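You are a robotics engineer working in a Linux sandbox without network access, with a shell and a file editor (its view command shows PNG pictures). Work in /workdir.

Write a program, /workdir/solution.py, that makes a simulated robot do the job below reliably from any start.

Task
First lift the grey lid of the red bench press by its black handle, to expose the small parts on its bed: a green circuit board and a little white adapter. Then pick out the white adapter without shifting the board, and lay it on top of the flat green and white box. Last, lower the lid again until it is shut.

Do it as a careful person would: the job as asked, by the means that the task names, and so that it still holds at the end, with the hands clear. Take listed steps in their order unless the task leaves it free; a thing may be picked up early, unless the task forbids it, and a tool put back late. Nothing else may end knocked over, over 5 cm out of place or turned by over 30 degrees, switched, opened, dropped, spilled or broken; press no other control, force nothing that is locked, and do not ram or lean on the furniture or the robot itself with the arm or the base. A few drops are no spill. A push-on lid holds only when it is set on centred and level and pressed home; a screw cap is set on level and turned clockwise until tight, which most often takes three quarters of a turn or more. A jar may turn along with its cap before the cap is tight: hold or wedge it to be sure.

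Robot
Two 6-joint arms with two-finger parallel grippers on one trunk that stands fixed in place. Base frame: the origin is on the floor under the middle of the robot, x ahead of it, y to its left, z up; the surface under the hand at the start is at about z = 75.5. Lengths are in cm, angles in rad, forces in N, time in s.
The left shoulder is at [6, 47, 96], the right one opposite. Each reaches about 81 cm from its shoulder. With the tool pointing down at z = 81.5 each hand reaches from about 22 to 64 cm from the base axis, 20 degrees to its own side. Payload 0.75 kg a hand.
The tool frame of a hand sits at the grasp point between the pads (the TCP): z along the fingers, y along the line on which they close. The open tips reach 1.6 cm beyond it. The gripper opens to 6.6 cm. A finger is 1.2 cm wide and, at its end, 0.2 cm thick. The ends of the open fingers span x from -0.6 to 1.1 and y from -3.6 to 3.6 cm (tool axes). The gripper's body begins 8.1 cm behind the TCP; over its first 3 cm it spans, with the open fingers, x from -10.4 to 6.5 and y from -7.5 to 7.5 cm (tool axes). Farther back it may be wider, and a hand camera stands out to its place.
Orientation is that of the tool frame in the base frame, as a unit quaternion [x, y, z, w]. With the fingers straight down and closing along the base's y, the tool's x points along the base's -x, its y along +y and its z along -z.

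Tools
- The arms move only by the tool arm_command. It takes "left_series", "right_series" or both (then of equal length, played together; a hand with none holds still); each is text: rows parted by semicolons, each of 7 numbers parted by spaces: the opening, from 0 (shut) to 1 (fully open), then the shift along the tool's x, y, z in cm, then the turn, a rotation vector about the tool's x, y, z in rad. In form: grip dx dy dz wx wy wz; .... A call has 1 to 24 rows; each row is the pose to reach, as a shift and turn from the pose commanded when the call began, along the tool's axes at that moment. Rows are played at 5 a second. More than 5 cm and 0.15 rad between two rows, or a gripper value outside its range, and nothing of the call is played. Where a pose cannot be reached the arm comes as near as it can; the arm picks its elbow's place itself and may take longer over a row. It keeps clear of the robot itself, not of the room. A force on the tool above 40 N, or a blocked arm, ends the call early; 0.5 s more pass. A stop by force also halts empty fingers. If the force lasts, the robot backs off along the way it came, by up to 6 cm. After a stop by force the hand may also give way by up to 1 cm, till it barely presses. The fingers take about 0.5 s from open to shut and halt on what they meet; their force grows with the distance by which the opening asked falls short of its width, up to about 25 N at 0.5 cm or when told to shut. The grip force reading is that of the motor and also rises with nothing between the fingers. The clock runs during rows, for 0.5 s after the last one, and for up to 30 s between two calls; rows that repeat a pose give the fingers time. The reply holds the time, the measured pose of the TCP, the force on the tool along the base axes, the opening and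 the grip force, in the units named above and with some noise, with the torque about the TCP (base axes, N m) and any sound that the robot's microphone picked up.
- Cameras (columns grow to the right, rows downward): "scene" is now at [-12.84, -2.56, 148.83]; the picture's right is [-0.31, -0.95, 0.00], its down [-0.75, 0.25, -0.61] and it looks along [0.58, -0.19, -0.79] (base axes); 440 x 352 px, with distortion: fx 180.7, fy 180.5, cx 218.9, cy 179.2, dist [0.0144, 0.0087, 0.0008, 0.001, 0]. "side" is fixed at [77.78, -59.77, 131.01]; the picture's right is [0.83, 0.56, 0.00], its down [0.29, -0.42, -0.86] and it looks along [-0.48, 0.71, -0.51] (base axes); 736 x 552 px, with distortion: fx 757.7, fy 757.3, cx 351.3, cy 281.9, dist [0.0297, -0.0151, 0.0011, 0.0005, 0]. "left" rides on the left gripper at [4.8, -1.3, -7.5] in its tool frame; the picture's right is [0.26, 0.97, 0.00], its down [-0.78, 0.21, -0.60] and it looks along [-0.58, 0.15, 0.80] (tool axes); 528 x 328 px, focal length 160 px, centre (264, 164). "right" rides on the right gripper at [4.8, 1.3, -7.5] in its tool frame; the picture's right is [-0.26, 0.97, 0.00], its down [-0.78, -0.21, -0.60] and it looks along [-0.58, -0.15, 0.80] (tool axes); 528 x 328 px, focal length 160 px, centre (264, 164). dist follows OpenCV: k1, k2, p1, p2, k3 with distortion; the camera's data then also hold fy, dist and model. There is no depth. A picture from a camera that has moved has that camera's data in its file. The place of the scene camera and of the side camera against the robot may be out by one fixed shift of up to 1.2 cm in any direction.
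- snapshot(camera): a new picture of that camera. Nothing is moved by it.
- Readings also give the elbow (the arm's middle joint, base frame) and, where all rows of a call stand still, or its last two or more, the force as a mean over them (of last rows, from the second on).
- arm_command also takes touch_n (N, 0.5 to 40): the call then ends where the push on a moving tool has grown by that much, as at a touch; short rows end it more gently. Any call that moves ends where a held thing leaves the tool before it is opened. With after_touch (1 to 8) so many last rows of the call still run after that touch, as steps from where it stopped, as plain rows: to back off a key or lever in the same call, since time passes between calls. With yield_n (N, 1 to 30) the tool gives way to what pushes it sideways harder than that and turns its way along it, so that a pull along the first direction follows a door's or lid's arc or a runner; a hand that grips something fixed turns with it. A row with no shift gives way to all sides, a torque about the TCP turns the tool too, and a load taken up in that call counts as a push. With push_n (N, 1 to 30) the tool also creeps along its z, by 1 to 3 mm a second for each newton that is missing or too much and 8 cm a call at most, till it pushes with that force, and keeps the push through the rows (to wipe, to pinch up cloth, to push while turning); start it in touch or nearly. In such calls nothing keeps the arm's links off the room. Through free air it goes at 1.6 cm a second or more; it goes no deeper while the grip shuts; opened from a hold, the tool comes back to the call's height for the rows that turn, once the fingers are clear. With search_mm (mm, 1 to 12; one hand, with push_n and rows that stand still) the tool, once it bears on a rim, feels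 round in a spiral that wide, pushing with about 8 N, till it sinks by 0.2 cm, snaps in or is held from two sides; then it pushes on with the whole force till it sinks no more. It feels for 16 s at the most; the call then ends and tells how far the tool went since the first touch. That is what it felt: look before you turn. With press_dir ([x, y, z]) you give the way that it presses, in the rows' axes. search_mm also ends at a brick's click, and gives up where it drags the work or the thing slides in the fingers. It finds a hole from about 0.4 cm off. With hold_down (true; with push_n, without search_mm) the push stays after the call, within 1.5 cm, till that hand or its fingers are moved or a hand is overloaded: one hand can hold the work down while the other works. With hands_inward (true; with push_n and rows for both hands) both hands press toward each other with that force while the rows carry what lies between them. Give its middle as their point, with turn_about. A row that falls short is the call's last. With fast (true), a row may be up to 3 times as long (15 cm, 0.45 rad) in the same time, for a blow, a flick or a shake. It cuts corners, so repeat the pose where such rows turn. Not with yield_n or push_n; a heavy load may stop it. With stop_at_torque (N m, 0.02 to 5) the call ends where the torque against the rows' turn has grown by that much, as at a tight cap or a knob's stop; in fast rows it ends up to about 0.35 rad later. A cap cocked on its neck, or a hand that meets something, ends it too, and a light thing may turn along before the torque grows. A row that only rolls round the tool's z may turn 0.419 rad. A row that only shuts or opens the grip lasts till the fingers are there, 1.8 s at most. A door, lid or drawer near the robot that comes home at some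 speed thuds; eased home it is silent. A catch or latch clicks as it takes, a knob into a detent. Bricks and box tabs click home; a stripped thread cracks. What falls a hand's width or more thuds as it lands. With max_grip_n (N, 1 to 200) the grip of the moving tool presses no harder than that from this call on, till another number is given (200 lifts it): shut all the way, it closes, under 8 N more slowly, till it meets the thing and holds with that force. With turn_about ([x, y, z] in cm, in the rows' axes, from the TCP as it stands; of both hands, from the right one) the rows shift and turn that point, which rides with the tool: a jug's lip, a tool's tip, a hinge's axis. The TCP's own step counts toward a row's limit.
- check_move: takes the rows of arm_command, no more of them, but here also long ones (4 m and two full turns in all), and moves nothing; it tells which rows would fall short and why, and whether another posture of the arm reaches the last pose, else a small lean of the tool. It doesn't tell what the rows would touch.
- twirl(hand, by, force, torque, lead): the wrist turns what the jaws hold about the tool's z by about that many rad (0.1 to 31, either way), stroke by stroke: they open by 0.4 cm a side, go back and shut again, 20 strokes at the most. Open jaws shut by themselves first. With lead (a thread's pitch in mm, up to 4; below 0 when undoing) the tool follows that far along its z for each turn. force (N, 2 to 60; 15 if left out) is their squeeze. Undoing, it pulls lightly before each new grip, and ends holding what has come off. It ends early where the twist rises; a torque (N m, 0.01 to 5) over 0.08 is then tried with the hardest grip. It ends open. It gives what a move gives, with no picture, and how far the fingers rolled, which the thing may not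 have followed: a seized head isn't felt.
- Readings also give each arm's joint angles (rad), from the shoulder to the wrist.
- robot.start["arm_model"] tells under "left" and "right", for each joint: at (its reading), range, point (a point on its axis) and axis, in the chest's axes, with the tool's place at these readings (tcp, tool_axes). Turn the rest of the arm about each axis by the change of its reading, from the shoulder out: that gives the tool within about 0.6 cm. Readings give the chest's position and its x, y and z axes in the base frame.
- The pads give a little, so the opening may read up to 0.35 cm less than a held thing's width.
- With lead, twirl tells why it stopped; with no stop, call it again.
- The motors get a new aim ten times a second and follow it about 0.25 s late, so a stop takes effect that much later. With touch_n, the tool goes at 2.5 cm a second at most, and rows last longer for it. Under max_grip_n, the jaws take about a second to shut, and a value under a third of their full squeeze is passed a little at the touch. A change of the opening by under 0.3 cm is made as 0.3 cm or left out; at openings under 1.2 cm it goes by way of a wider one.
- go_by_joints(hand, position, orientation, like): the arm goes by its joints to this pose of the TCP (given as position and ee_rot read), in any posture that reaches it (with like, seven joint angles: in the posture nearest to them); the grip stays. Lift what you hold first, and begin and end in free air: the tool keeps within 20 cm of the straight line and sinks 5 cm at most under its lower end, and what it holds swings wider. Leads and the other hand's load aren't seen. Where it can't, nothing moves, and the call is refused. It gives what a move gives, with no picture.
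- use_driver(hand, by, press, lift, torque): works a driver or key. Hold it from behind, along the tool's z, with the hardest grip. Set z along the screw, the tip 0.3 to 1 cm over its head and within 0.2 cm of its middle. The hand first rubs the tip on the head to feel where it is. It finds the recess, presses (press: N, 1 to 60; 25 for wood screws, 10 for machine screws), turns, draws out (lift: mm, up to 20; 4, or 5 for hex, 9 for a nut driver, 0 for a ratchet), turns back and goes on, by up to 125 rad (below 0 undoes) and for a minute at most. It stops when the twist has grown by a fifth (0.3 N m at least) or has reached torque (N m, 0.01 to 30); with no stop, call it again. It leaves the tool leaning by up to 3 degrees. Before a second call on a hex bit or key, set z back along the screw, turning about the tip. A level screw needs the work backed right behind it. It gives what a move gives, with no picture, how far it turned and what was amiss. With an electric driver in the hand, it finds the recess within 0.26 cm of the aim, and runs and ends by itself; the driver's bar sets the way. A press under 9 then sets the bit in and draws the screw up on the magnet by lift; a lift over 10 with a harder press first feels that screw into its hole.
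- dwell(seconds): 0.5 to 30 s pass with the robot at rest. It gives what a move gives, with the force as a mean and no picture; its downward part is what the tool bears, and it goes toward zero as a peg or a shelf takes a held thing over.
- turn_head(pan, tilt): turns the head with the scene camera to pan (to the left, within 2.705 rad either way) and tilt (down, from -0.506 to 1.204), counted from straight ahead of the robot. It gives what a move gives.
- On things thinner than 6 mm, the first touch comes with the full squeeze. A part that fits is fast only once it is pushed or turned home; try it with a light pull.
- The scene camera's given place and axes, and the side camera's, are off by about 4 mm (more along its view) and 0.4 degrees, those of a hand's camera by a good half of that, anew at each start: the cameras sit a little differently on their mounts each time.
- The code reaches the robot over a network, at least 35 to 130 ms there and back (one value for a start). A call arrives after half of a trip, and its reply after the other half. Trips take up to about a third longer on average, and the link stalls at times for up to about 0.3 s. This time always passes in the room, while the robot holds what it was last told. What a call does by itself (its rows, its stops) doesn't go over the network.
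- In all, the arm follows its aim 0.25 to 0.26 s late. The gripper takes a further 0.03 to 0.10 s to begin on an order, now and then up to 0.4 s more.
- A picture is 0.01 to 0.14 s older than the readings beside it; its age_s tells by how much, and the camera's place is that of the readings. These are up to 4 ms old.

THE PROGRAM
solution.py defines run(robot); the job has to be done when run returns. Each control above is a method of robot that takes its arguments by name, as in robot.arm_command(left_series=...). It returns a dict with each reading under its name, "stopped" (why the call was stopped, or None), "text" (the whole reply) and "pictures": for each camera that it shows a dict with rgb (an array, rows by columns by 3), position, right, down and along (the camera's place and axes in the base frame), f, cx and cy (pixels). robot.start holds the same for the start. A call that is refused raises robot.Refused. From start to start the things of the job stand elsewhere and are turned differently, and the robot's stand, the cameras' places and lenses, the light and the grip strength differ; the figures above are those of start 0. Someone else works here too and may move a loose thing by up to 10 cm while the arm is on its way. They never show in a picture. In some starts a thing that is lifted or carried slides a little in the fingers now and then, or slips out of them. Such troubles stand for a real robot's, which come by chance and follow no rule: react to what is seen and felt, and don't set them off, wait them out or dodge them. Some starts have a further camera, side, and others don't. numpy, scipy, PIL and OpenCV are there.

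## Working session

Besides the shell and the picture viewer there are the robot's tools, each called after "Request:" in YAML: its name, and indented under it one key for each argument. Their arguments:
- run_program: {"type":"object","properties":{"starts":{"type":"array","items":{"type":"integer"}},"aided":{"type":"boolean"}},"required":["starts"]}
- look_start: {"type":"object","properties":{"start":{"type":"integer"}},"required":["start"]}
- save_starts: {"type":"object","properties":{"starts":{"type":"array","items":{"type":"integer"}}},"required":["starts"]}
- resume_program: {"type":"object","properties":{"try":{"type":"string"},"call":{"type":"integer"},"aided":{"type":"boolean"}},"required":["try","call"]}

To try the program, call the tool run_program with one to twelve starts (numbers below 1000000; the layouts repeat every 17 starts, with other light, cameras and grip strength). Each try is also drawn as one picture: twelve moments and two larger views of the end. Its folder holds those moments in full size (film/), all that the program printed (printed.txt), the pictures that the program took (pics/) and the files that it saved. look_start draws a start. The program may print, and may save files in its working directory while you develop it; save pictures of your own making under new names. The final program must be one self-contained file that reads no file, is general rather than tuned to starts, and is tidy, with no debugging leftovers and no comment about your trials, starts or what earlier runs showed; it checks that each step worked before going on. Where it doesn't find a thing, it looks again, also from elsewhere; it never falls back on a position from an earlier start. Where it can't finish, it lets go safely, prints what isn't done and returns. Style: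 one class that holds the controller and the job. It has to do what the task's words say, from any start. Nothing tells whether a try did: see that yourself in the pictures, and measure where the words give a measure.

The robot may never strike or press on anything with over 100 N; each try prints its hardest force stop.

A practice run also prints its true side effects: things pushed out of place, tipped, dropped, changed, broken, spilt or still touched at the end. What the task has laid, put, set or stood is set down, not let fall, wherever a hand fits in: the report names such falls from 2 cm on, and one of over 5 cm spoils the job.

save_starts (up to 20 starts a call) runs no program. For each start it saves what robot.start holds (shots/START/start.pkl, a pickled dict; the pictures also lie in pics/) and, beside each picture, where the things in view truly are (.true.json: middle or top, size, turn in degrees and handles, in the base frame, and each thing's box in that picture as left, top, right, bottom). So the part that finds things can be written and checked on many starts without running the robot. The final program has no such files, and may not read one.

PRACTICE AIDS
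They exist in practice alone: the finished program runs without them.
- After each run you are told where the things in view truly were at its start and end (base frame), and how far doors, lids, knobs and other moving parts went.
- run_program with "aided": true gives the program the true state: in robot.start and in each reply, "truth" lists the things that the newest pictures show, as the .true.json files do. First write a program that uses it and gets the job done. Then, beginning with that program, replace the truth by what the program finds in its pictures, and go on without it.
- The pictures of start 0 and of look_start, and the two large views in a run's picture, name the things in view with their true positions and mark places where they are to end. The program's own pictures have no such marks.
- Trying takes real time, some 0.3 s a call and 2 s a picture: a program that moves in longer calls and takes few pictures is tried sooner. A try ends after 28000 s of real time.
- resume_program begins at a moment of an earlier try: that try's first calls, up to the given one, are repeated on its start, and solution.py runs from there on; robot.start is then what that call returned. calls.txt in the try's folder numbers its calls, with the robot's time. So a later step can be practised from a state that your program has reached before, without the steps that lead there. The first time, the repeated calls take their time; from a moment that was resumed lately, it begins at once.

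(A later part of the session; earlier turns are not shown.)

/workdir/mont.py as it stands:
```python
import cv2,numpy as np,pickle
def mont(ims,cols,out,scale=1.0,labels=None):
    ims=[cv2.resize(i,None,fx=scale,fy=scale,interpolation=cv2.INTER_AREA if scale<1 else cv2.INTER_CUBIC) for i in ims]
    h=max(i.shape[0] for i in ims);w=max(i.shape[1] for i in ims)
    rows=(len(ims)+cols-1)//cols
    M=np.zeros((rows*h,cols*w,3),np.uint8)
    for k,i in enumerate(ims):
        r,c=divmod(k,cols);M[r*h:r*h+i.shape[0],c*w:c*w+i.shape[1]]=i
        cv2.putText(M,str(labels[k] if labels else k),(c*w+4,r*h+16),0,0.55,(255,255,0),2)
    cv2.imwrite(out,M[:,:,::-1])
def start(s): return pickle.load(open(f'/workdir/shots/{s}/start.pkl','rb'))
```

View /workdir/v/a.png

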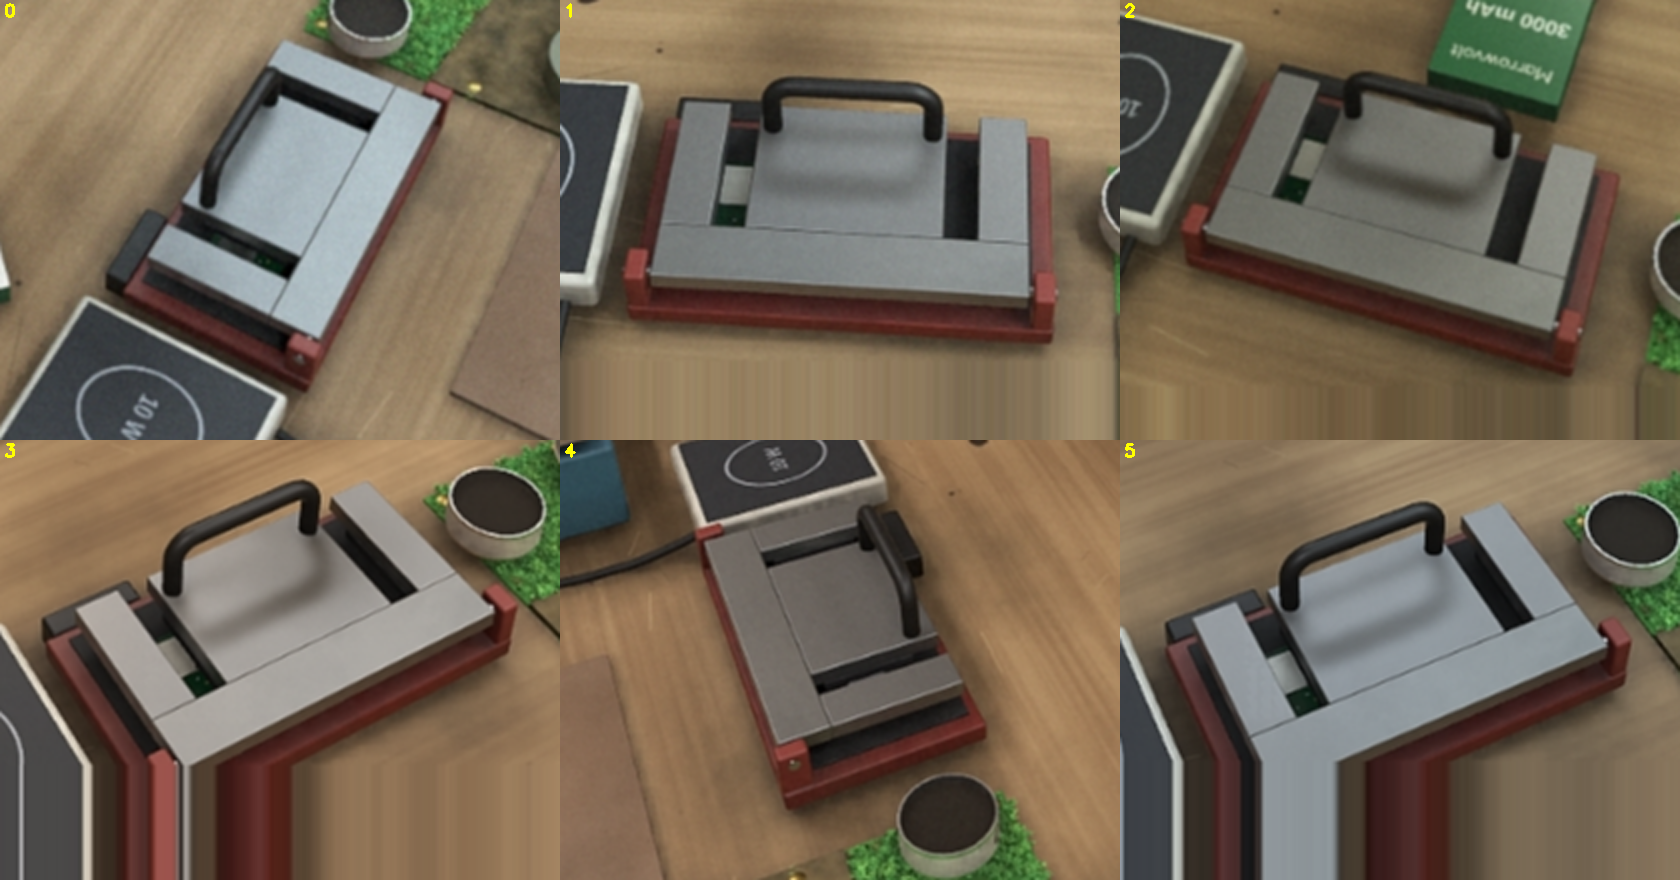

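```bash
cd /workdir; cat > xlib.py <<'E'
import numpy as np, pickle, time
from scipy.spatial.transform import Rotation as Rot
def unit(v): v=np.asarray(v,float); return v/np.linalg.norm(v)
def rv(v): return Rot.from_rotvec(v).as_matrix()
def lg(R): return Rot.from_matrix(R).as_rotvec()
def frame(z,y):
    z=unit(z); y=unit(np.asarray(y,float)-z*np.dot(y,z)); return np.column_stack([np.cross(y,z),y,z])
class Kin:
    def __init__(s,m,chest=(0,0,96.)):
        k=[0,1,3,4,5,6]; s.k=k
        s.at=np.array(m['at'])[k]; s.rng=np.array(m['range'])[k]
        s.pt=np.array(m['point'])[k]+chest; s.ax=np.array([unit(a) for a in np.array(m['axis'])[k]])
        s.p0=np.array(m['tcp'])+chest; s.R0=Rot.from_matrix(np.array(m['tool_axes']).T).as_matrix()
    def fk(s,q,jac=False):
        R=np.eye(3);t=np.zeros(3);P=[];A=[]
        for i in range(6):
            P.append(R@s.pt[i]+t);A.append(R@s.ax[i])
            Ri=rv(s.ax[i]*(q[i]-s.at[i])); t=t+R@(s.pt[i]-Ri@s.pt[i]); R=R@Ri
        p=R@s.p0+t
        if not jac: return p,R@s.R0
        A=np.array(A);return p,R@s.R0,np.vstack([np.cross(A,p-np.array(P)).T,A.T])
    def ik(s,p,R,q):
        q=np.array(q,float)
        for _ in range(80):
            pp,RR,J=s.fk(q,True); e=np.r_[p-pp,20*lg(R@RR.T)]; J[3:]*=20
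            if np.linalg.norm(e)<0.01: break
            d=np.linalg.solve(J.T@J+0.5*np.eye(6),J.T@e); d*=min(1,0.3/np.abs(d).max())
            q=np.clip(q+d,s.rng[:,0],s.rng[:,1])
        return q,np.linalg.norm(e)
class X:
    def __init__(s,robot,hand='right'):
        s.r=robot;s.h=hand;s.last=robot.start;s.log=[];s.grip=1.0
        s.cp,s.cR=s.pose(); s.keep('start',robot.start)
    def pose(s,r=None):
        r=r or s.last
        return np.array(r[s.h+'_position']),Rot.from_quat(r[s.h+'_ee_rot']).as_matrix()
    def keep(s,tag,r,pics=False):
        d={k:v for k,v in r.items() if k not in('pictures',)}
        if pics: d['pictures']={c:dict(p) for c,p in r['pictures'].items()}
        d['tag']=tag;d['cmd']=(s.cp.copy(),s.cR.copy());s.log.append(d)
    def save(s): pickle.dump(s.log,open('log.pkl','wb'))
    def path(s,poses,grip=None,tag='',step=4.0,hold=0,**kw):
        if grip is not None: s.grip=grip
        pts=[];p0,R0=s.cp,s.cR
        for p,R in poses:
            p=np.array(p,float);w=lg(R0.T@R);n=max(1,int(np.ceil(max(np.linalg.norm(p-p0)/step,np.linalg.norm(w)/0.14))))
            pts+=[(p0+(p-p0)*k/n,R0@rv(w*k/n)) for k in range(1,n+1)];p0,R0=p,R
        pts+=[pts[-1]]*hold
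        while pts:
            ch,pts=pts[:24],pts[24:]
            rows=';'.join(' '.join('%.4f'%x for x in [s.grip,*(s.cR.T@(p-s.cp)),*lg(s.cR.T@R)]) for p,R in ch)
            t0=time.time();r=s.r.arm_command(**{s.h+'_series':rows},**kw);s.last=r
            s.cp,s.cR=ch[-1]
            if r['stopped']: s.cp,s.cR=s.pose()
            s.keep(tag,r);p,R=s.pose()
            print(tag,'t',r['t'],'p',p,'e',(p-s.cp).round(2),np.degrees(lg(R@s.cR.T)).round(1),'F',r[s.h+'_wrist_force'],'gap',r[s.h+'_finger_gap'],r[s.h+'_finger_force'],r['stopped'] or '')
            if r['stopped']: break
        return r
    def go(s,p,R=None,**kw): return s.path([(p,s.cR if R is None else R)],**kw)
    def snap(s,cam,tag=''):
        r=s.r.snapshot(camera=cam);s.keep(tag or cam,r,True);return r
    def truth(s,name,r=None):
        for t in (r or s.last).get('truth',[]):
            if t['name']==name: return t
E
cat > solution.py <<'E'
import sys,os,time
sys.path.insert(0,'/workdir')
from xlib import *
def run(robot):
    print(os.getcwd(),list(robot.start.keys()),[m for m in dir(robot) if m[0]!='_'])
    x=X(robot)
    lid=x.truth('press lid');piv=np.array(lid['pivot'])
    D=frame([0,0,-1],[0,1,0])
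    t0=time.time()
    r=x.go(piv+[-22,0,20],D,tag='a')
    print(time.time()-t0,r['text'],list(r.keys()),type(r['pictures']),list(r['pictures']))
    t0=time.time();r=x.snap('right');print(time.time()-t0,r['text'],list(r.keys()))
    x.go(piv+[-16,0,12],D,tag='b');x.snap('right')
    x.go(piv+[-12,0,12],frame([-0.3,0,-1],[0,1,0]),tag='c');x.snap('right')
    x.go(piv+[-12,0,12],D,tag='c',grip=0.4,hold=3);x.snap('right')
    x.go(piv+[-12,0,12],D,tag='c',grip=0.0,hold=3);x.snap('right');x.snap('side')
    x.go(piv+[-8.2,-4,14],frame([0,0,-1],[-1,0,0]),tag='d',grip=1.0);x.snap('right');x.snap('side');x.snap('scene')
    x.go(piv+[-8.2,-6,10],frame([0.3,0.6,-0.75],[-1,0,-0.4]),tag='e',grip=0.5);x.snap('right');x.snap('side')
    x.save()
E
```

```text
(no output)
```

Request:
run_program:
  starts: [3]
  aided: true

```text
start 3: the program ran to its end; ended at 13 s after 18 calls; force stops 0; side effects: none; picture: runs/002_start3/film.png
truly, at the start (base frame, cm): press lid middle [53.9, -8.5, 79.2], turned to -0.7 degrees (shut 0.0, open 110.0); battery box middle [29.0, -21.5, 76.4], turned -70.0 degrees; glue tin middle [52.5, 6.5, 76.9], turned -90.0 degrees; steel screw dish middle [52.7, 15.0, 76.8], turned 90.0 degrees; blue glue brush middle [50.5, 28.2, 76.3], turned 92.0 degrees; bonding press middle [53.3, -8.5, 77.7], turned -90.0 degrees; green circuit board middle [53.4, -12.5, 77.6], turned 90.0 degrees; tape roll middle [66.2, 9.5, 77.0], turned 90.0 degrees; small black battery middle [66.7, 15.0, 76.2], turned 82.0 degrees; wireless charging pad middle [53.0, -25.0, 77.0], turned -90.0 degrees; spray head middle [75.1, 9.6, 88.4], turned 128.0 degrees; test button middle [50.0, -36.0, 77.5], slid to -0.0 (shut 0.0, open 0.2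); steel tweezers middle [52.3, 41.0, 76.3], turned 86.0 degrees; spray trigger middle [76.5, 7.8, 95.2], turned to -0.0 degrees (shut 0.0, open 22.0); tweezer arm middle [52.6, 39.9, 76.3], turned to -0.0 degrees (shut 0.0, open 4.0); glass cleaner bottle middle [74.0, 11.0, 85.6], turned 128.0 degrees
truly, at the end (base frame, cm): press lid middle [53.9, -8.5, 79.2], turned to -0.7 degrees (shut 0.0, open 110.0); battery box middle [29.0, -21.5, 76.4], turned -70.0 degrees; green circuit board middle [53.4, -12.5, 77.6], turned 90.0 degrees; bonding press middle [53.3, -8.5, 77.7], turned -90.0 degrees; wireless charging pad middle [53.0, -25.0, 77.0], turned -90.0 degrees; glue tin middle [52.5, 6.5, 76.9], turned -90.0 degrees; test button middle [50.0, -36.0, 77.5], slid to -0.0 (shut 0.0, open 0.2); battery tester middle [52.0, -40.0, 78.2], turned -90.0 degrees; steel screw dish middle [52.7, 15.0, 76.8], turned 90.0 degrees; tape roll middle [66.2, 9.5, 77.0], turned 90.0 degrees; screen warming plate middle [70.0, -36.0, 79.8], turned -90.0 degrees; wireless charging pad cord middle [79.6, -22.4, 76.7]; blue glue brush middle [50.5, 28.2, 76.3], turned 92.0 degrees; flat brown carton middle [80.9, -4.9, 75.7], turned 90.0 degrees; glass cleaner bottle middle [74.0, 11.0, 85.6], turned 128.0 degrees; small black battery middle [66.7, 15.0, 76.2], turned 82.0 degrees
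truly, parts that move: press lid turns from 0 (shut) to 110 (open) degrees: -0.7 at the start, -0.7 to -0.7 on the way, -0.7 at the end; test button slides from 0 (shut) to 2 (open) mm: -0 at the start, -0 to -0 on the way, -0 at the end; spray trigger turns from 0 (shut) to 22 (open) degrees: -0 at the start, -0 to -0 on the way, -0 at the end; tweezer arm turns from 0 (shut) to 4 (open) degrees: -0 at the start, -0 to -0 on the way, -0 at the end
left_position', 'left_ee_rot', 'left_wrist_force', 'left_ft_torque', 'left_finger_gap', 'left_finger_force', 'left_joint angles', 'left_elbow', 'right_position', 'right_ee_rot', 'right_wrist_force', 'right_ft_torque', 'right_finger_gap', 'right_finger_force', 'right_joint angles', 'right_elbow', 'chest position', 'chest axes', 'head pan, tilt', 'truth', 'pictures', 'arm_model'] ['Refused', 'start']
a t 1.4 p [36.29 -8.74 99.61] e [-0.41 -0.24  0.41] [-0.3  0.2  0.2] F [-11.8, -15.9, -5.2] gap 6.59 0.0 
1.9978692531585693 t: 1.4
left_position: [34.31, 8.88, 98.71]
left_ee_rot: [0.001, 1.0, 0.006, -0.004]
left_wrist_force: [-0.3, 0.8, 0.2]
left_ft_torque: [0.02, 0.09, 0.02]
left_finger_gap: 6.59
left_finger_force: 0.0
left_joint angles: [0.934, 0.428, 0.0, 1.215, -0.002, 1.515, 0.93]
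left_elbow: [16.61, 32.7, 120.8]
right_position: [36.29, -8.74, 99.61]
right_ee_rot: [-0.002, 1.0, -0.003, -0.002]
right_wrist_force: [-11.8, -15.9, -5.2]
right_ft_torque: [-0.29, 0.36, 0.05]
right_finger_gap: 6.59
right_finger_force: 0.0
right_joint angles: [0.901, 0.473, 0.0, 1.112, 0.002, 1.566, 0.895]
right_elbow: [17.79, -32.1, 120.0]
right joints allow a turn about the tool's z of: [2.094, -3.84]
chest position: [0.0, 0.02, 96.0]
chest axes: [[1.0, 0.0, 0.0], [0.0, 1.0, 0.0], [0.0, 0.0, 1.0]]
head pan, tilt: [-0.017, 0.929] ['stopped', 'text', 't', 'left_position', 'left_ee_rot', 'left_wrist_force', 'left_ft_torque', 'left_finger_gap', 'left_finger_force', 'left_joint angles', 'left_elbow', 'right_position', 'right_ee_rot', 'right_wrist_force', 'right_ft_torque', 'right_finger_gap', 'right_finger_force', 'right_joint angles', 'right_elbow', "right joints allow a turn about the tool's z of", 'chest position', 'chest axes', 'head pan, tilt', 'truth', 'pictures'] <class 'dict'> []
0.7678210735321045 taken ['stopped', 'text', 'taken', 'truth', 'pictures']
b t 2.6 p [42.48 -8.7  91.51] e [-0.22 -0.2   0.31] [-0.2  0.3 -0.3] F [-15.7, -16.2, -1.5] gap 6.59 0.1 
c t 3.8 p [45.9  -8.46 91.43] e [-0.8   0.04  0.23] [-0.  -4.2 -0.2] F [-13.5, -11.0, 0.1] gap 6.59 0.0 
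c t 5.7 p [45.72 -8.72 89.4 ] e [-0.98 -0.22 -1.8 ] [-1.4 -2.4  0.2] F [22.9, 21.8, 1.1] gap 2.59 0.0 
c t 7.3 p [45.64 -8.72 89.39] e [-1.06 -0.22 -1.81] [-1.1 -2.3  0.2] F [18.6, 18.6, -0.3] gap 0.0 25.5 
d t 10.4 p [ 49.26 -12.43  91.75] e [-1.24  0.07 -1.45] [-1.1 -2.3 -0.3] F [-6.8, -5.1, -8.6] gap 6.59 0.1 
e t 12.4 p [ 49.39 -14.38  87.95] e [-1.11  0.12 -1.25] [-0.8 -2.4  0.6] F [15.7, 8.7, -7.1] gap 3.28 0.0
```

```bash
cd /workdir; ls runs/002_start3 runs/002_start3/pics; head -c 600 runs/002_start3/printed.txt; echo; cut -c1-150 runs/002_start3/calls.txt | head -8; python3 -c "
from mont import *
L=pickle.load(open('runs/002_start3/log.pkl','rb'))
ims=[list(d['pictures'].values())[0]['rgb'] for d in L if 'pictures' in d]
mont([i for i in ims if i.shape[1]==528],3,'v/a.png',1.2)
mont([i for i in ims if i.shape[1]!=528],2,'v/b.png',1)
"
```

```text
runs/002_start3:
calls.txt
film
film.png
log.pkl
pics
printed.txt
solution.py

runs/002_start3/pics:
000_left.json
000_left.png
000_right.json
000_right.png
000_scene.json
000_scene.png
000_side.json
000_side.png
002_right.json
002_right.png
004_right.json
004_right.png
006_right.json
006_right.png
009_right.json
009_right.png
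011_right.json
011_right.png
012_side.json
012_side.png
014_right.json
014_right.png
015_side.json
015_side.png
016_scene.json
016_scene.png
018_right.json
018_right.png
019_side.json
019_side.png
/workdir/runs/002_start3 ['stopped', 'text', 't', 'left_position', 'left_ee_rot', 'left_wrist_force', 'left_ft_torque', 'left_finger_gap', 'left_finger_force', 'left_joint angles', 'left_elbow', 'right_position', 'right_ee_rot', 'right_wrist_force', 'right_ft_torque', 'right_finger_gap', 'right_finger_force', 'right_joint angles', 'right_elbow', 'chest position', 'chest axes', 'head pan, tilt', 'truth', 'pictures', 'arm_model'] ['Refused', 'start']
a t 1.4 p [36.29 -8.74 99.61] e [-0.41 -0.24  0.41] [-0.3  0.2  0.2] F [-11.8, -15.9, -5.2] gap 6.59 0.0 
1.9978692531585693 t: 1.4
left_position: 
1 1.4 s arm_command
2 1.4 s snapshot
3 2.6 s arm_command
4 2.6 s snapshot
5 3.8 s arm_command
6 3.9 s snapshot
7 5.7 s arm_command
8 5.7 s snapshot
```

View /workdir/v/a.png

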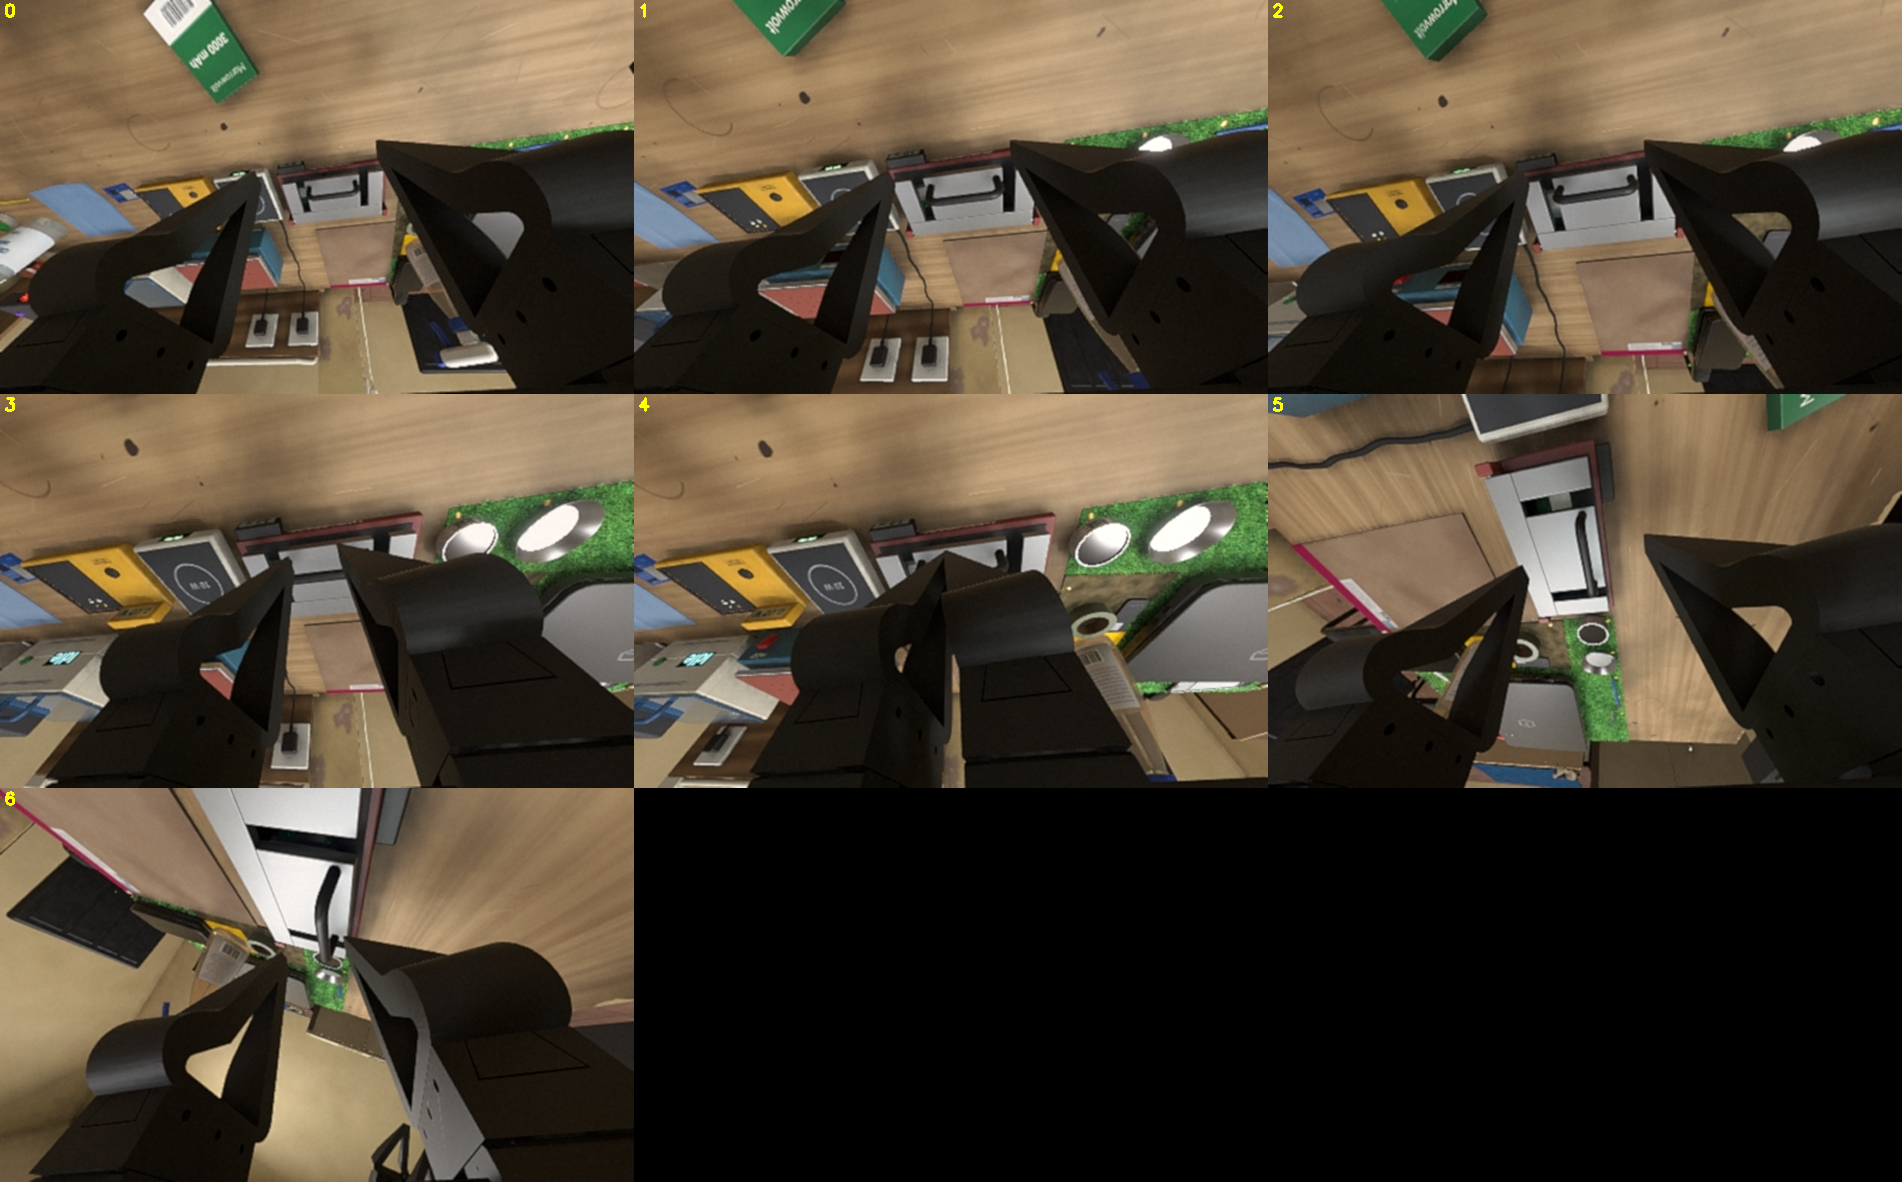

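View /workdir/v/b.png

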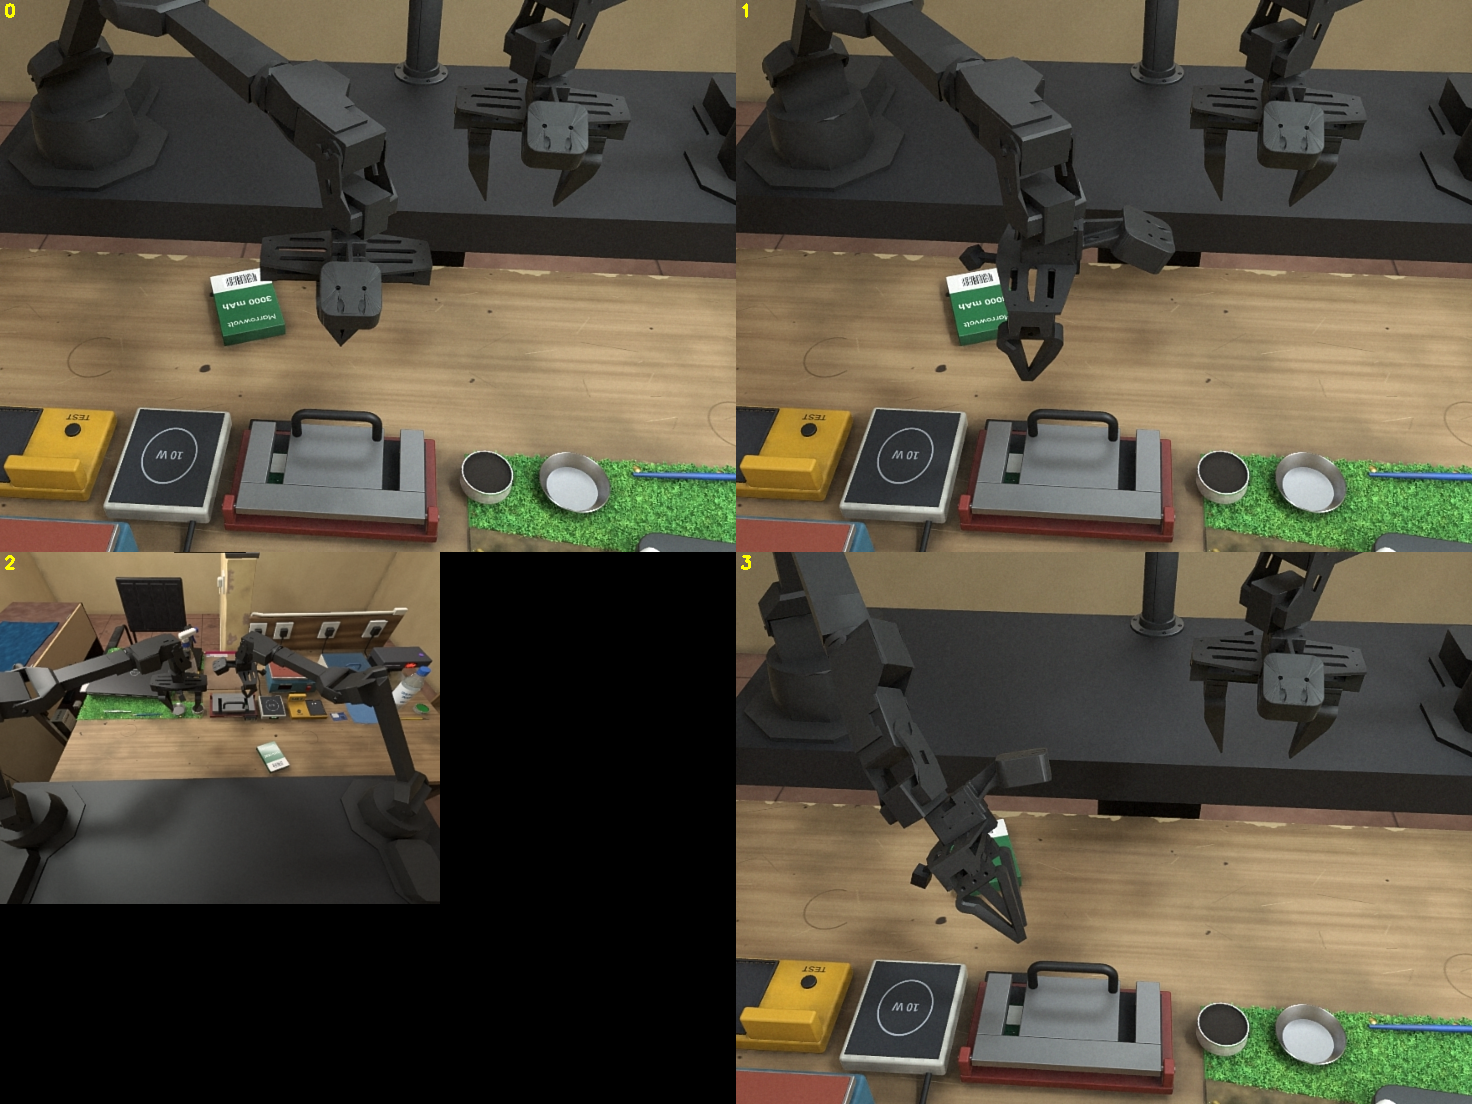

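```bash
cd /workdir; cat > solution.py <<'E'
import sys,os,time
sys.path.insert(0,'/workdir')
from xlib import *
def ori(phi,a):
    phi,a=np.radians([phi,a])
    return frame([np.sin(phi)*np.cos(a),np.sin(a),-np.cos(phi)*np.cos(a)],[-np.cos(phi),0,-np.sin(phi)])
def run(robot):
    x=X(robot);K=Kin(robot.start['arm_model']['right'])
    lid=x.truth('press lid');piv=np.array(lid['pivot'])
    def H(th):
        t=np.radians(th);return piv+[-8.2*np.cos(t)+3.6*np.sin(t),0,8.2*np.sin(t)+3.6*np.cos(t)]
    def phi(th): return 30-th*0.15
    def P(th): return H(th),ori(phi(th),25)
    def rep(tag):
        r=x.snap('side',tag);print('   lid',tag,x.truth('press lid',r)['now'],x.truth('bonding press',r)['centre'])
    for th in (0,50,100): print(th,K.ik(*P(th),K.at))
    for p,z,y in [([-12,0,16],[0,0,-1],[0,1,0]),([-4,0,14],[0.5,0,-1],[0,1,0]),([0,0,12],[0.6,0.2,-1],[0,1,0]),([-5,4,14],[0,0,-1],[-1,0,0]),([-5,8,10],[0,0.3,-1],[-1,0,0])]:
        R=frame(z,y);print('ik',K.ik(piv+p,R,K.at)[1]);x.go(piv+p,R,tag='view');x.snap('right')
    p,R=P(0)
    x.go(p-6*R[:,2],R,grip=0.55,tag='pre');x.snap('right')
    x.go(p,R,tag='at',step=1.5);x.snap('right');rep('at')
    x.go(p,R,grip=0,hold=4,tag='shut',max_grip_n=12);x.snap('right');rep('shut')
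    x.path([P(t) for t in range(5,61,5)],tag='arc');x.snap('right');rep('60')
    x.go(*P(60),grip=0.4,hold=4,tag='rel');rep('rel')
    robot.dwell(seconds=3);rep('wait');x.snap('right')
    x.go(*P(60),grip=0,hold=4,tag='shut')
    x.path([P(t) for t in range(65,101,5)],tag='arc');x.snap('right');rep('100')
    x.go(*P(100),grip=0.3,hold=4,tag='rel');rep('rel');x.snap('right')
    p,R=P(100)
    x.go(p-6*R[:,2],R,tag='back',step=1.5);x.snap('right');rep('back')
    x.save()
E
python3 - <<'E'
from xlib import *
from mont import start
import solution as S
K=Kin(start(6)['arm_model']['right'])
piv=np.array([53.7,-13.5,79.2])
for p,z,y in [([-12,0,16],[0,0,-1],[0,1,0]),([-4,0,14],[0.5,0,-1],[0,1,0]),([0,0,12],[0.6,0.2,-1],[0,1,0]),([-5,4,14],[0,0,-1],[-1,0,0]),([-5,8,10],[0,0.3,-1],[-1,0,0])]:
    print(K.ik(piv+p,frame(z,y),K.at))
print(K.ik(piv+[5,0,7.4],S.ori(15,25),K.at))
E
```

```text
(array([7.53548840e-01, 4.87203328e-01, 1.23556823e+00, 6.03087582e-04,
       1.41921869e+00, 7.52624117e-01]), np.float64(0.0007242431940920799))
(array([ 0.76677047,  0.49566706,  1.36178065, -0.38363358,  0.9745014 ,
        0.93350564]), np.float64(0.00015659853173066062))
(array([ 0.67573771,  0.52517082,  1.41673357, -0.29597376,  0.68634267,
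        0.80840957]), np.float64(0.0071593882107544955))
(array([ 7.20836129e-01,  8.82702292e-01,  5.97039969e-01, -5.61779539e-04,
        1.66216367e+00, -8.50859132e-01]), np.float64(0.0025327000096085363))
(array([ 0.6973671 ,  0.81694758,  0.88257497,  0.23285822,  1.26017297,
       -0.92541847]), np.float64(0.0007183979337209973))
(array([ 0.48122452,  0.78892443,  1.08016087,  0.3538389 ,  0.87243712,
       -1.32254997]), np.float64(0.0008928543331079489))
```

Request:
run_program:
  starts: [6]
  aided: true

```text
start 6: the program ran to its end; ended at 34 s after 36 calls; force stops 0; side effects: bond press lid is still touched; picture: runs/003_start6/film.png
truly, at the start (base frame, cm): press lid middle [48.9, -13.5, 79.2], turned to -0.7 degrees (shut 0.0, open 110.0); battery box middle [23.3, -17.8, 76.4], turned -5.0 degrees; steel screw dish middle [47.7, 10.0, 76.8], turned 90.0 degrees; glue tin middle [47.5, 1.5, 76.9], turned -90.0 degrees; blue glue brush middle [45.5, 23.1, 76.3], turned 92.0 degrees; bonding press middle [48.3, -13.5, 77.7], turned -90.0 degrees; tape roll middle [61.2, 4.5, 77.0], turned 90.0 degrees; spray head middle [70.1, 4.5, 88.4], turned 128.0 degrees; small black battery middle [61.7, 10.0, 76.2], turned 82.0 degrees; green circuit board middle [48.4, -17.5, 77.6], turned 90.0 degrees; wireless charging pad middle [48.0, -30.0, 77.0], turned -90.0 degrees; spray trigger middle [71.5, 2.8, 95.2], turned to -0.0 degrees (shut 0.0, open 22.0); steel tweezers middle [47.3, 36.0, 76.3], turned 86.0 degrees; tweezer arm middle [47.6, 34.9, 76.3], turned to -0.0 degrees (shut 0.0, open 4.0); glass cleaner bottle middle [69.0, 6.0, 85.6], turned 128.0 degrees; battery tester middle [47.0, -45.0, 78.2],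 turned -90.0 degrees
truly, at the end (base frame, cm): press lid middle [53.2, -13.5, 84.0], turned to 82.9 degrees (shut 0.0, open 110.0); battery box middle [23.3, -17.8, 76.4], turned -5.0 degrees; green circuit board middle [48.4, -17.5, 77.6], turned 90.0 degrees; bonding press middle [48.3, -13.5, 77.7], turned -90.0 degrees; wireless charging pad middle [48.0, -30.0, 77.0], turned -90.0 degrees; glue tin middle [47.5, 1.5, 76.9], turned -90.0 degrees; tape roll middle [61.2, 4.5, 77.0], turned 90.0 degrees; flat brown carton middle [75.9, -9.9, 75.7], turned 90.0 degrees; spray trigger middle [71.5, 2.8, 95.2], turned to -0.0 degrees (shut 0.0, open 22.0); wireless charging pad cord middle [74.6, -27.4, 76.7]; glass cleaner bottle middle [69.0, 6.0, 85.6], turned 128.0 degrees; steel screw dish middle [47.7, 10.0, 76.8], turned 90.0 degrees; spray head middle [70.1, 4.5, 88.4], turned 128.0 degrees; screen warming plate middle [65.0, -41.0, 79.8], turned -90.0 degrees; small black battery middle [61.7, 10.0, 76.2], turned 82.0 degrees; blue glue brush middle [45.5, 23.1, 76.3], turned 92.0 degrees
truly, parts that move: press lid turns from 0 (shut) to 110 (open) degrees: -0.7 at the start, -1.2 to 90.9 on the way, 82.9 at the end; spray trigger turns from 0 (shut) to 22 (open) degrees: -0 at the start, -0 to -0 on the way, -0 at the end; tweezer arm turns from 0 (shut) to 4 (open) degrees: -0 at the start, -0 to -0 on the way, -0 at the end; test button slides from 0 (shut) to 2 (open) mm: -0 at the start, -0 to -0 on the way, -0 at the end
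0 (array([ 0.68913226,  0.46268119,  1.91660621,  0.37043382,  0.10230727,
       -1.35658374]), np.float64(0.008574347556068474))
50 (array([ 0.58010454,  0.50322511,  1.58652258,  0.33421866,  0.51904316,
       -1.32546061]), np.float64(0.0002599055923938082))
100 (array([ 0.48148764,  0.78719955,  1.08166393,  0.35365379,  0.87255858,
       -1.32214173]), np.float64(0.0008730267579647309))
ik 0.0007242431940920799
view t 2.0 p [ 41.87 -13.46  95.48] e [0.17 0.04 0.28] [-0.2  0.2 -0.1] F [-13.4, -12.3, -3.9] gap 6.61 0.2 
ik 0.00015659853173066062
view t 3.5 p [ 49.97 -13.58  93.27] e [ 0.27 -0.08  0.07] [ 0.   0.4 -0.1] F [5.9, 5.3, 3.5] gap 6.61 0.0 
ik 0.0071593882107544955
view t 4.5 p [ 53.73 -13.63  91.78] e [ 0.03 -0.13  0.58] [-0.1 -0.2 -0.4] F [1.9, 1.9, 5.3] gap 6.61 0.0 
ik 0.0025327000096085363
view t 7.7 p [48.66 -9.62 93.31] e [-0.04 -0.12  0.11] [-0.   0.2 -0.6] F [-21.7, -19.5, -5.2] gap 6.61 0.1 
ik 0.0007183979337209973
view t 8.9 p [48.56 -5.61 86.9 ] e [-0.14 -0.11 -2.3 ] [-2.1  1.7 -0.2] F [24.2, 20.1, -2.5] gap 6.61 0.1 
pre t 10.3 p [ 42.78 -16.01  86.38] e [-0.    0.03 -1.13] [-1.3  1.5  0.2] F [10.1, 9.7, -4.8] gap 3.6 0.1 
at t 12.0 p [ 45.18 -13.91  82.92] e [-0.32 -0.41  0.12] [-0.5  0.5 -0.2] F [-10.3, -5.9, 5.0] gap 3.6 0.0 
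   lid at -0.7 [48.3, -13.5, 77.7]
shut t 15.7 p [ 45.78 -13.85  83.18] e [ 0.28 -0.35  0.38] [ 0.8  0.3 -1.5] F [-3.8, -4.4, 4.9] gap 0.76 23.6 
   lid shut -1.2 [48.3, -13.5, 77.7]
arc t 18.8 p [ 52.5  -13.55  88.18] e [-0.22 -0.05  0.08] [ 0.5  0.6 -1.4] F [-20.4, -11.9, 3.6] gap 0.67 21.1 
   lid 60 56.2 [48.3, -13.5, 77.7]
rel t 20.7 p [ 52.31 -13.39  87.74] e [-0.41  0.11 -0.36] [-0.2  1.   0. ] F [-18.7, -10.5, 0.1] gap 2.75 2.4 
   lid rel 47.2 [48.3, -13.5, 77.7]
   lid wait 47.3 [48.3, -13.5, 77.7]
shut t 27.8 p [ 52.39 -13.37  87.68] e [-0.33  0.13 -0.42] [ 0.3  1.5 -1. ] F [-14.7, -6.9, 2.0] gap 0.61 13.1 
arc t 29.9 p [ 57.96 -13.27  86.81] e [-0.71  0.23  0.16] [-0.2  1.  -0.2] F [-27.0, -12.7, 5.1] gap 0.58 12.0 
   lid 100 90.9 [48.3, -13.5, 77.7]
rel t 31.9 p [ 58.45 -13.51  86.58] e [-0.22 -0.01 -0.07] [-0.4  0.4  0.1] F [-19.3, -9.0, -0.5] gap 1.96 0.3 
   lid rel 88.8 [48.3, -13.5, 77.7]
back t 33.6 p [ 56.86 -15.45  88.73] e [-0.4   0.59 -3.17] [-1.1  2.7  0.4] F [20.9, 11.8, -5.2] gap 2.0 0.8 
   lid back 82.7 [48.3, -13.5, 77.7]
```

```bash
cd /workdir; cat > lv.py <<'E'
from mont import *
import sys
def load(run): return pickle.load(open(f'/workdir/runs/{run}/log.pkl','rb'))
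def pics(L,cam): return [(d['tag'],d['pictures'][cam]) for d in L if 'pictures' in d and cam in d['pictures']]
E
python3 -c "
from lv import *
L=load('003_start6')
mont([p['rgb'] for t,p in pics(L,'right')][1:],4,'v/a.png',0.85)
P=pics(L,'side')
mont([p['rgb'][150:,150:620] for t,p in P][1:],3,'v/b.png',1.1,[t for t,p in P][1:])
from xlib import *
K=Kin(start(6)['arm_model']['right'])
np.set_printoptions(precision=3,suppress=True,linewidth=150)
for d in L:
    if 'right_position' in d:
        q=np.array(d['right_joint angles'])[K.k];qc,e=K.ik(*d['cmd'],q)
        print(d['tag'].ljust(6),q,q-qc,(K.fk(q)[0]-d['right_position']).round(2))
"
```

```text
start  [ 0.513 -0.175  1.646  0.002  1.681  0.51 ] [-0.001  0.    -0.001  0.001  0.001  0.   ] [ 0.   -0.03  0.01]
view   [0.752 0.496 1.211 0.    1.44  0.752] [-0.002  0.009 -0.025 -0.001  0.021 -0.001] [0.02 0.02 0.02]
view   [ 0.759  0.503  1.346 -0.372  0.986  0.922] [-0.008  0.007 -0.016  0.011  0.012 -0.011] [ 0.01 -0.06 -0.05]
view   [ 0.675  0.517  1.41  -0.302  0.7    0.813] [-0.001 -0.008 -0.007 -0.006  0.013  0.005] [ 0.07 -0.02  0.05]
view   [ 0.719  0.88   0.6    0.     1.665 -0.843] [-0.002 -0.003  0.003  0.001  0.003  0.008] [ 0.02 -0.02 -0.05]
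view   [ 0.7    0.869  0.855  0.222  1.279 -0.913] [ 0.003  0.052 -0.028 -0.011  0.019  0.012] [ 0.03 -0.01  0.02]
pre    [ 0.682  0.293  2.03   0.229  0.188 -1.22 ] [-0.     0.03  -0.017 -0.019  0.019  0.018] [0.04 0.   0.06]
at     [ 0.688  0.449  1.93   0.332  0.112 -1.318] [-0.001 -0.014  0.013 -0.039  0.01   0.04 ] [-0.01  0.05  0.02]
shut   [ 0.679  0.454  1.922  0.387  0.101 -1.351] [-0.01  -0.009  0.005  0.01  -0.001  0.012] [-0.   -0.07 -0.08]
arc    [ 0.559  0.538  1.506  0.337  0.592 -1.299] [ 0.002 -0.007  0.011 -0.001 -0.004  0.029] [-0.   -0.01 -0.06]
rel    [ 0.56   0.548  1.497  0.342  0.607 -1.325] [0.003 0.003 0.002 0.004 0.011 0.003] [ 0.04 -0.04  0.02]
shut   [ 0.56   0.552  1.494  0.342  0.606 -1.304] [ 0.003  0.007 -0.001  0.004  0.01   0.024] [ 0.03 -0.02 -0.03]
arc    [ 0.49   0.773  1.098  0.351  0.881 -1.304] [ 0.009 -0.014  0.016 -0.002  0.009  0.018] [0.02 0.   0.05]
rel    [ 0.483  0.787  1.082  0.347  0.881 -1.318] [ 0.002 -0.     0.    -0.007  0.008  0.004] [ 0.04 -0.04 -0.02]
back   [ 0.461  0.698  1.162  0.354  0.939 -1.326] [ 0.01   0.062 -0.015  0.002  0.004  0.007] [ 0.03 -0.03  0.01]
```

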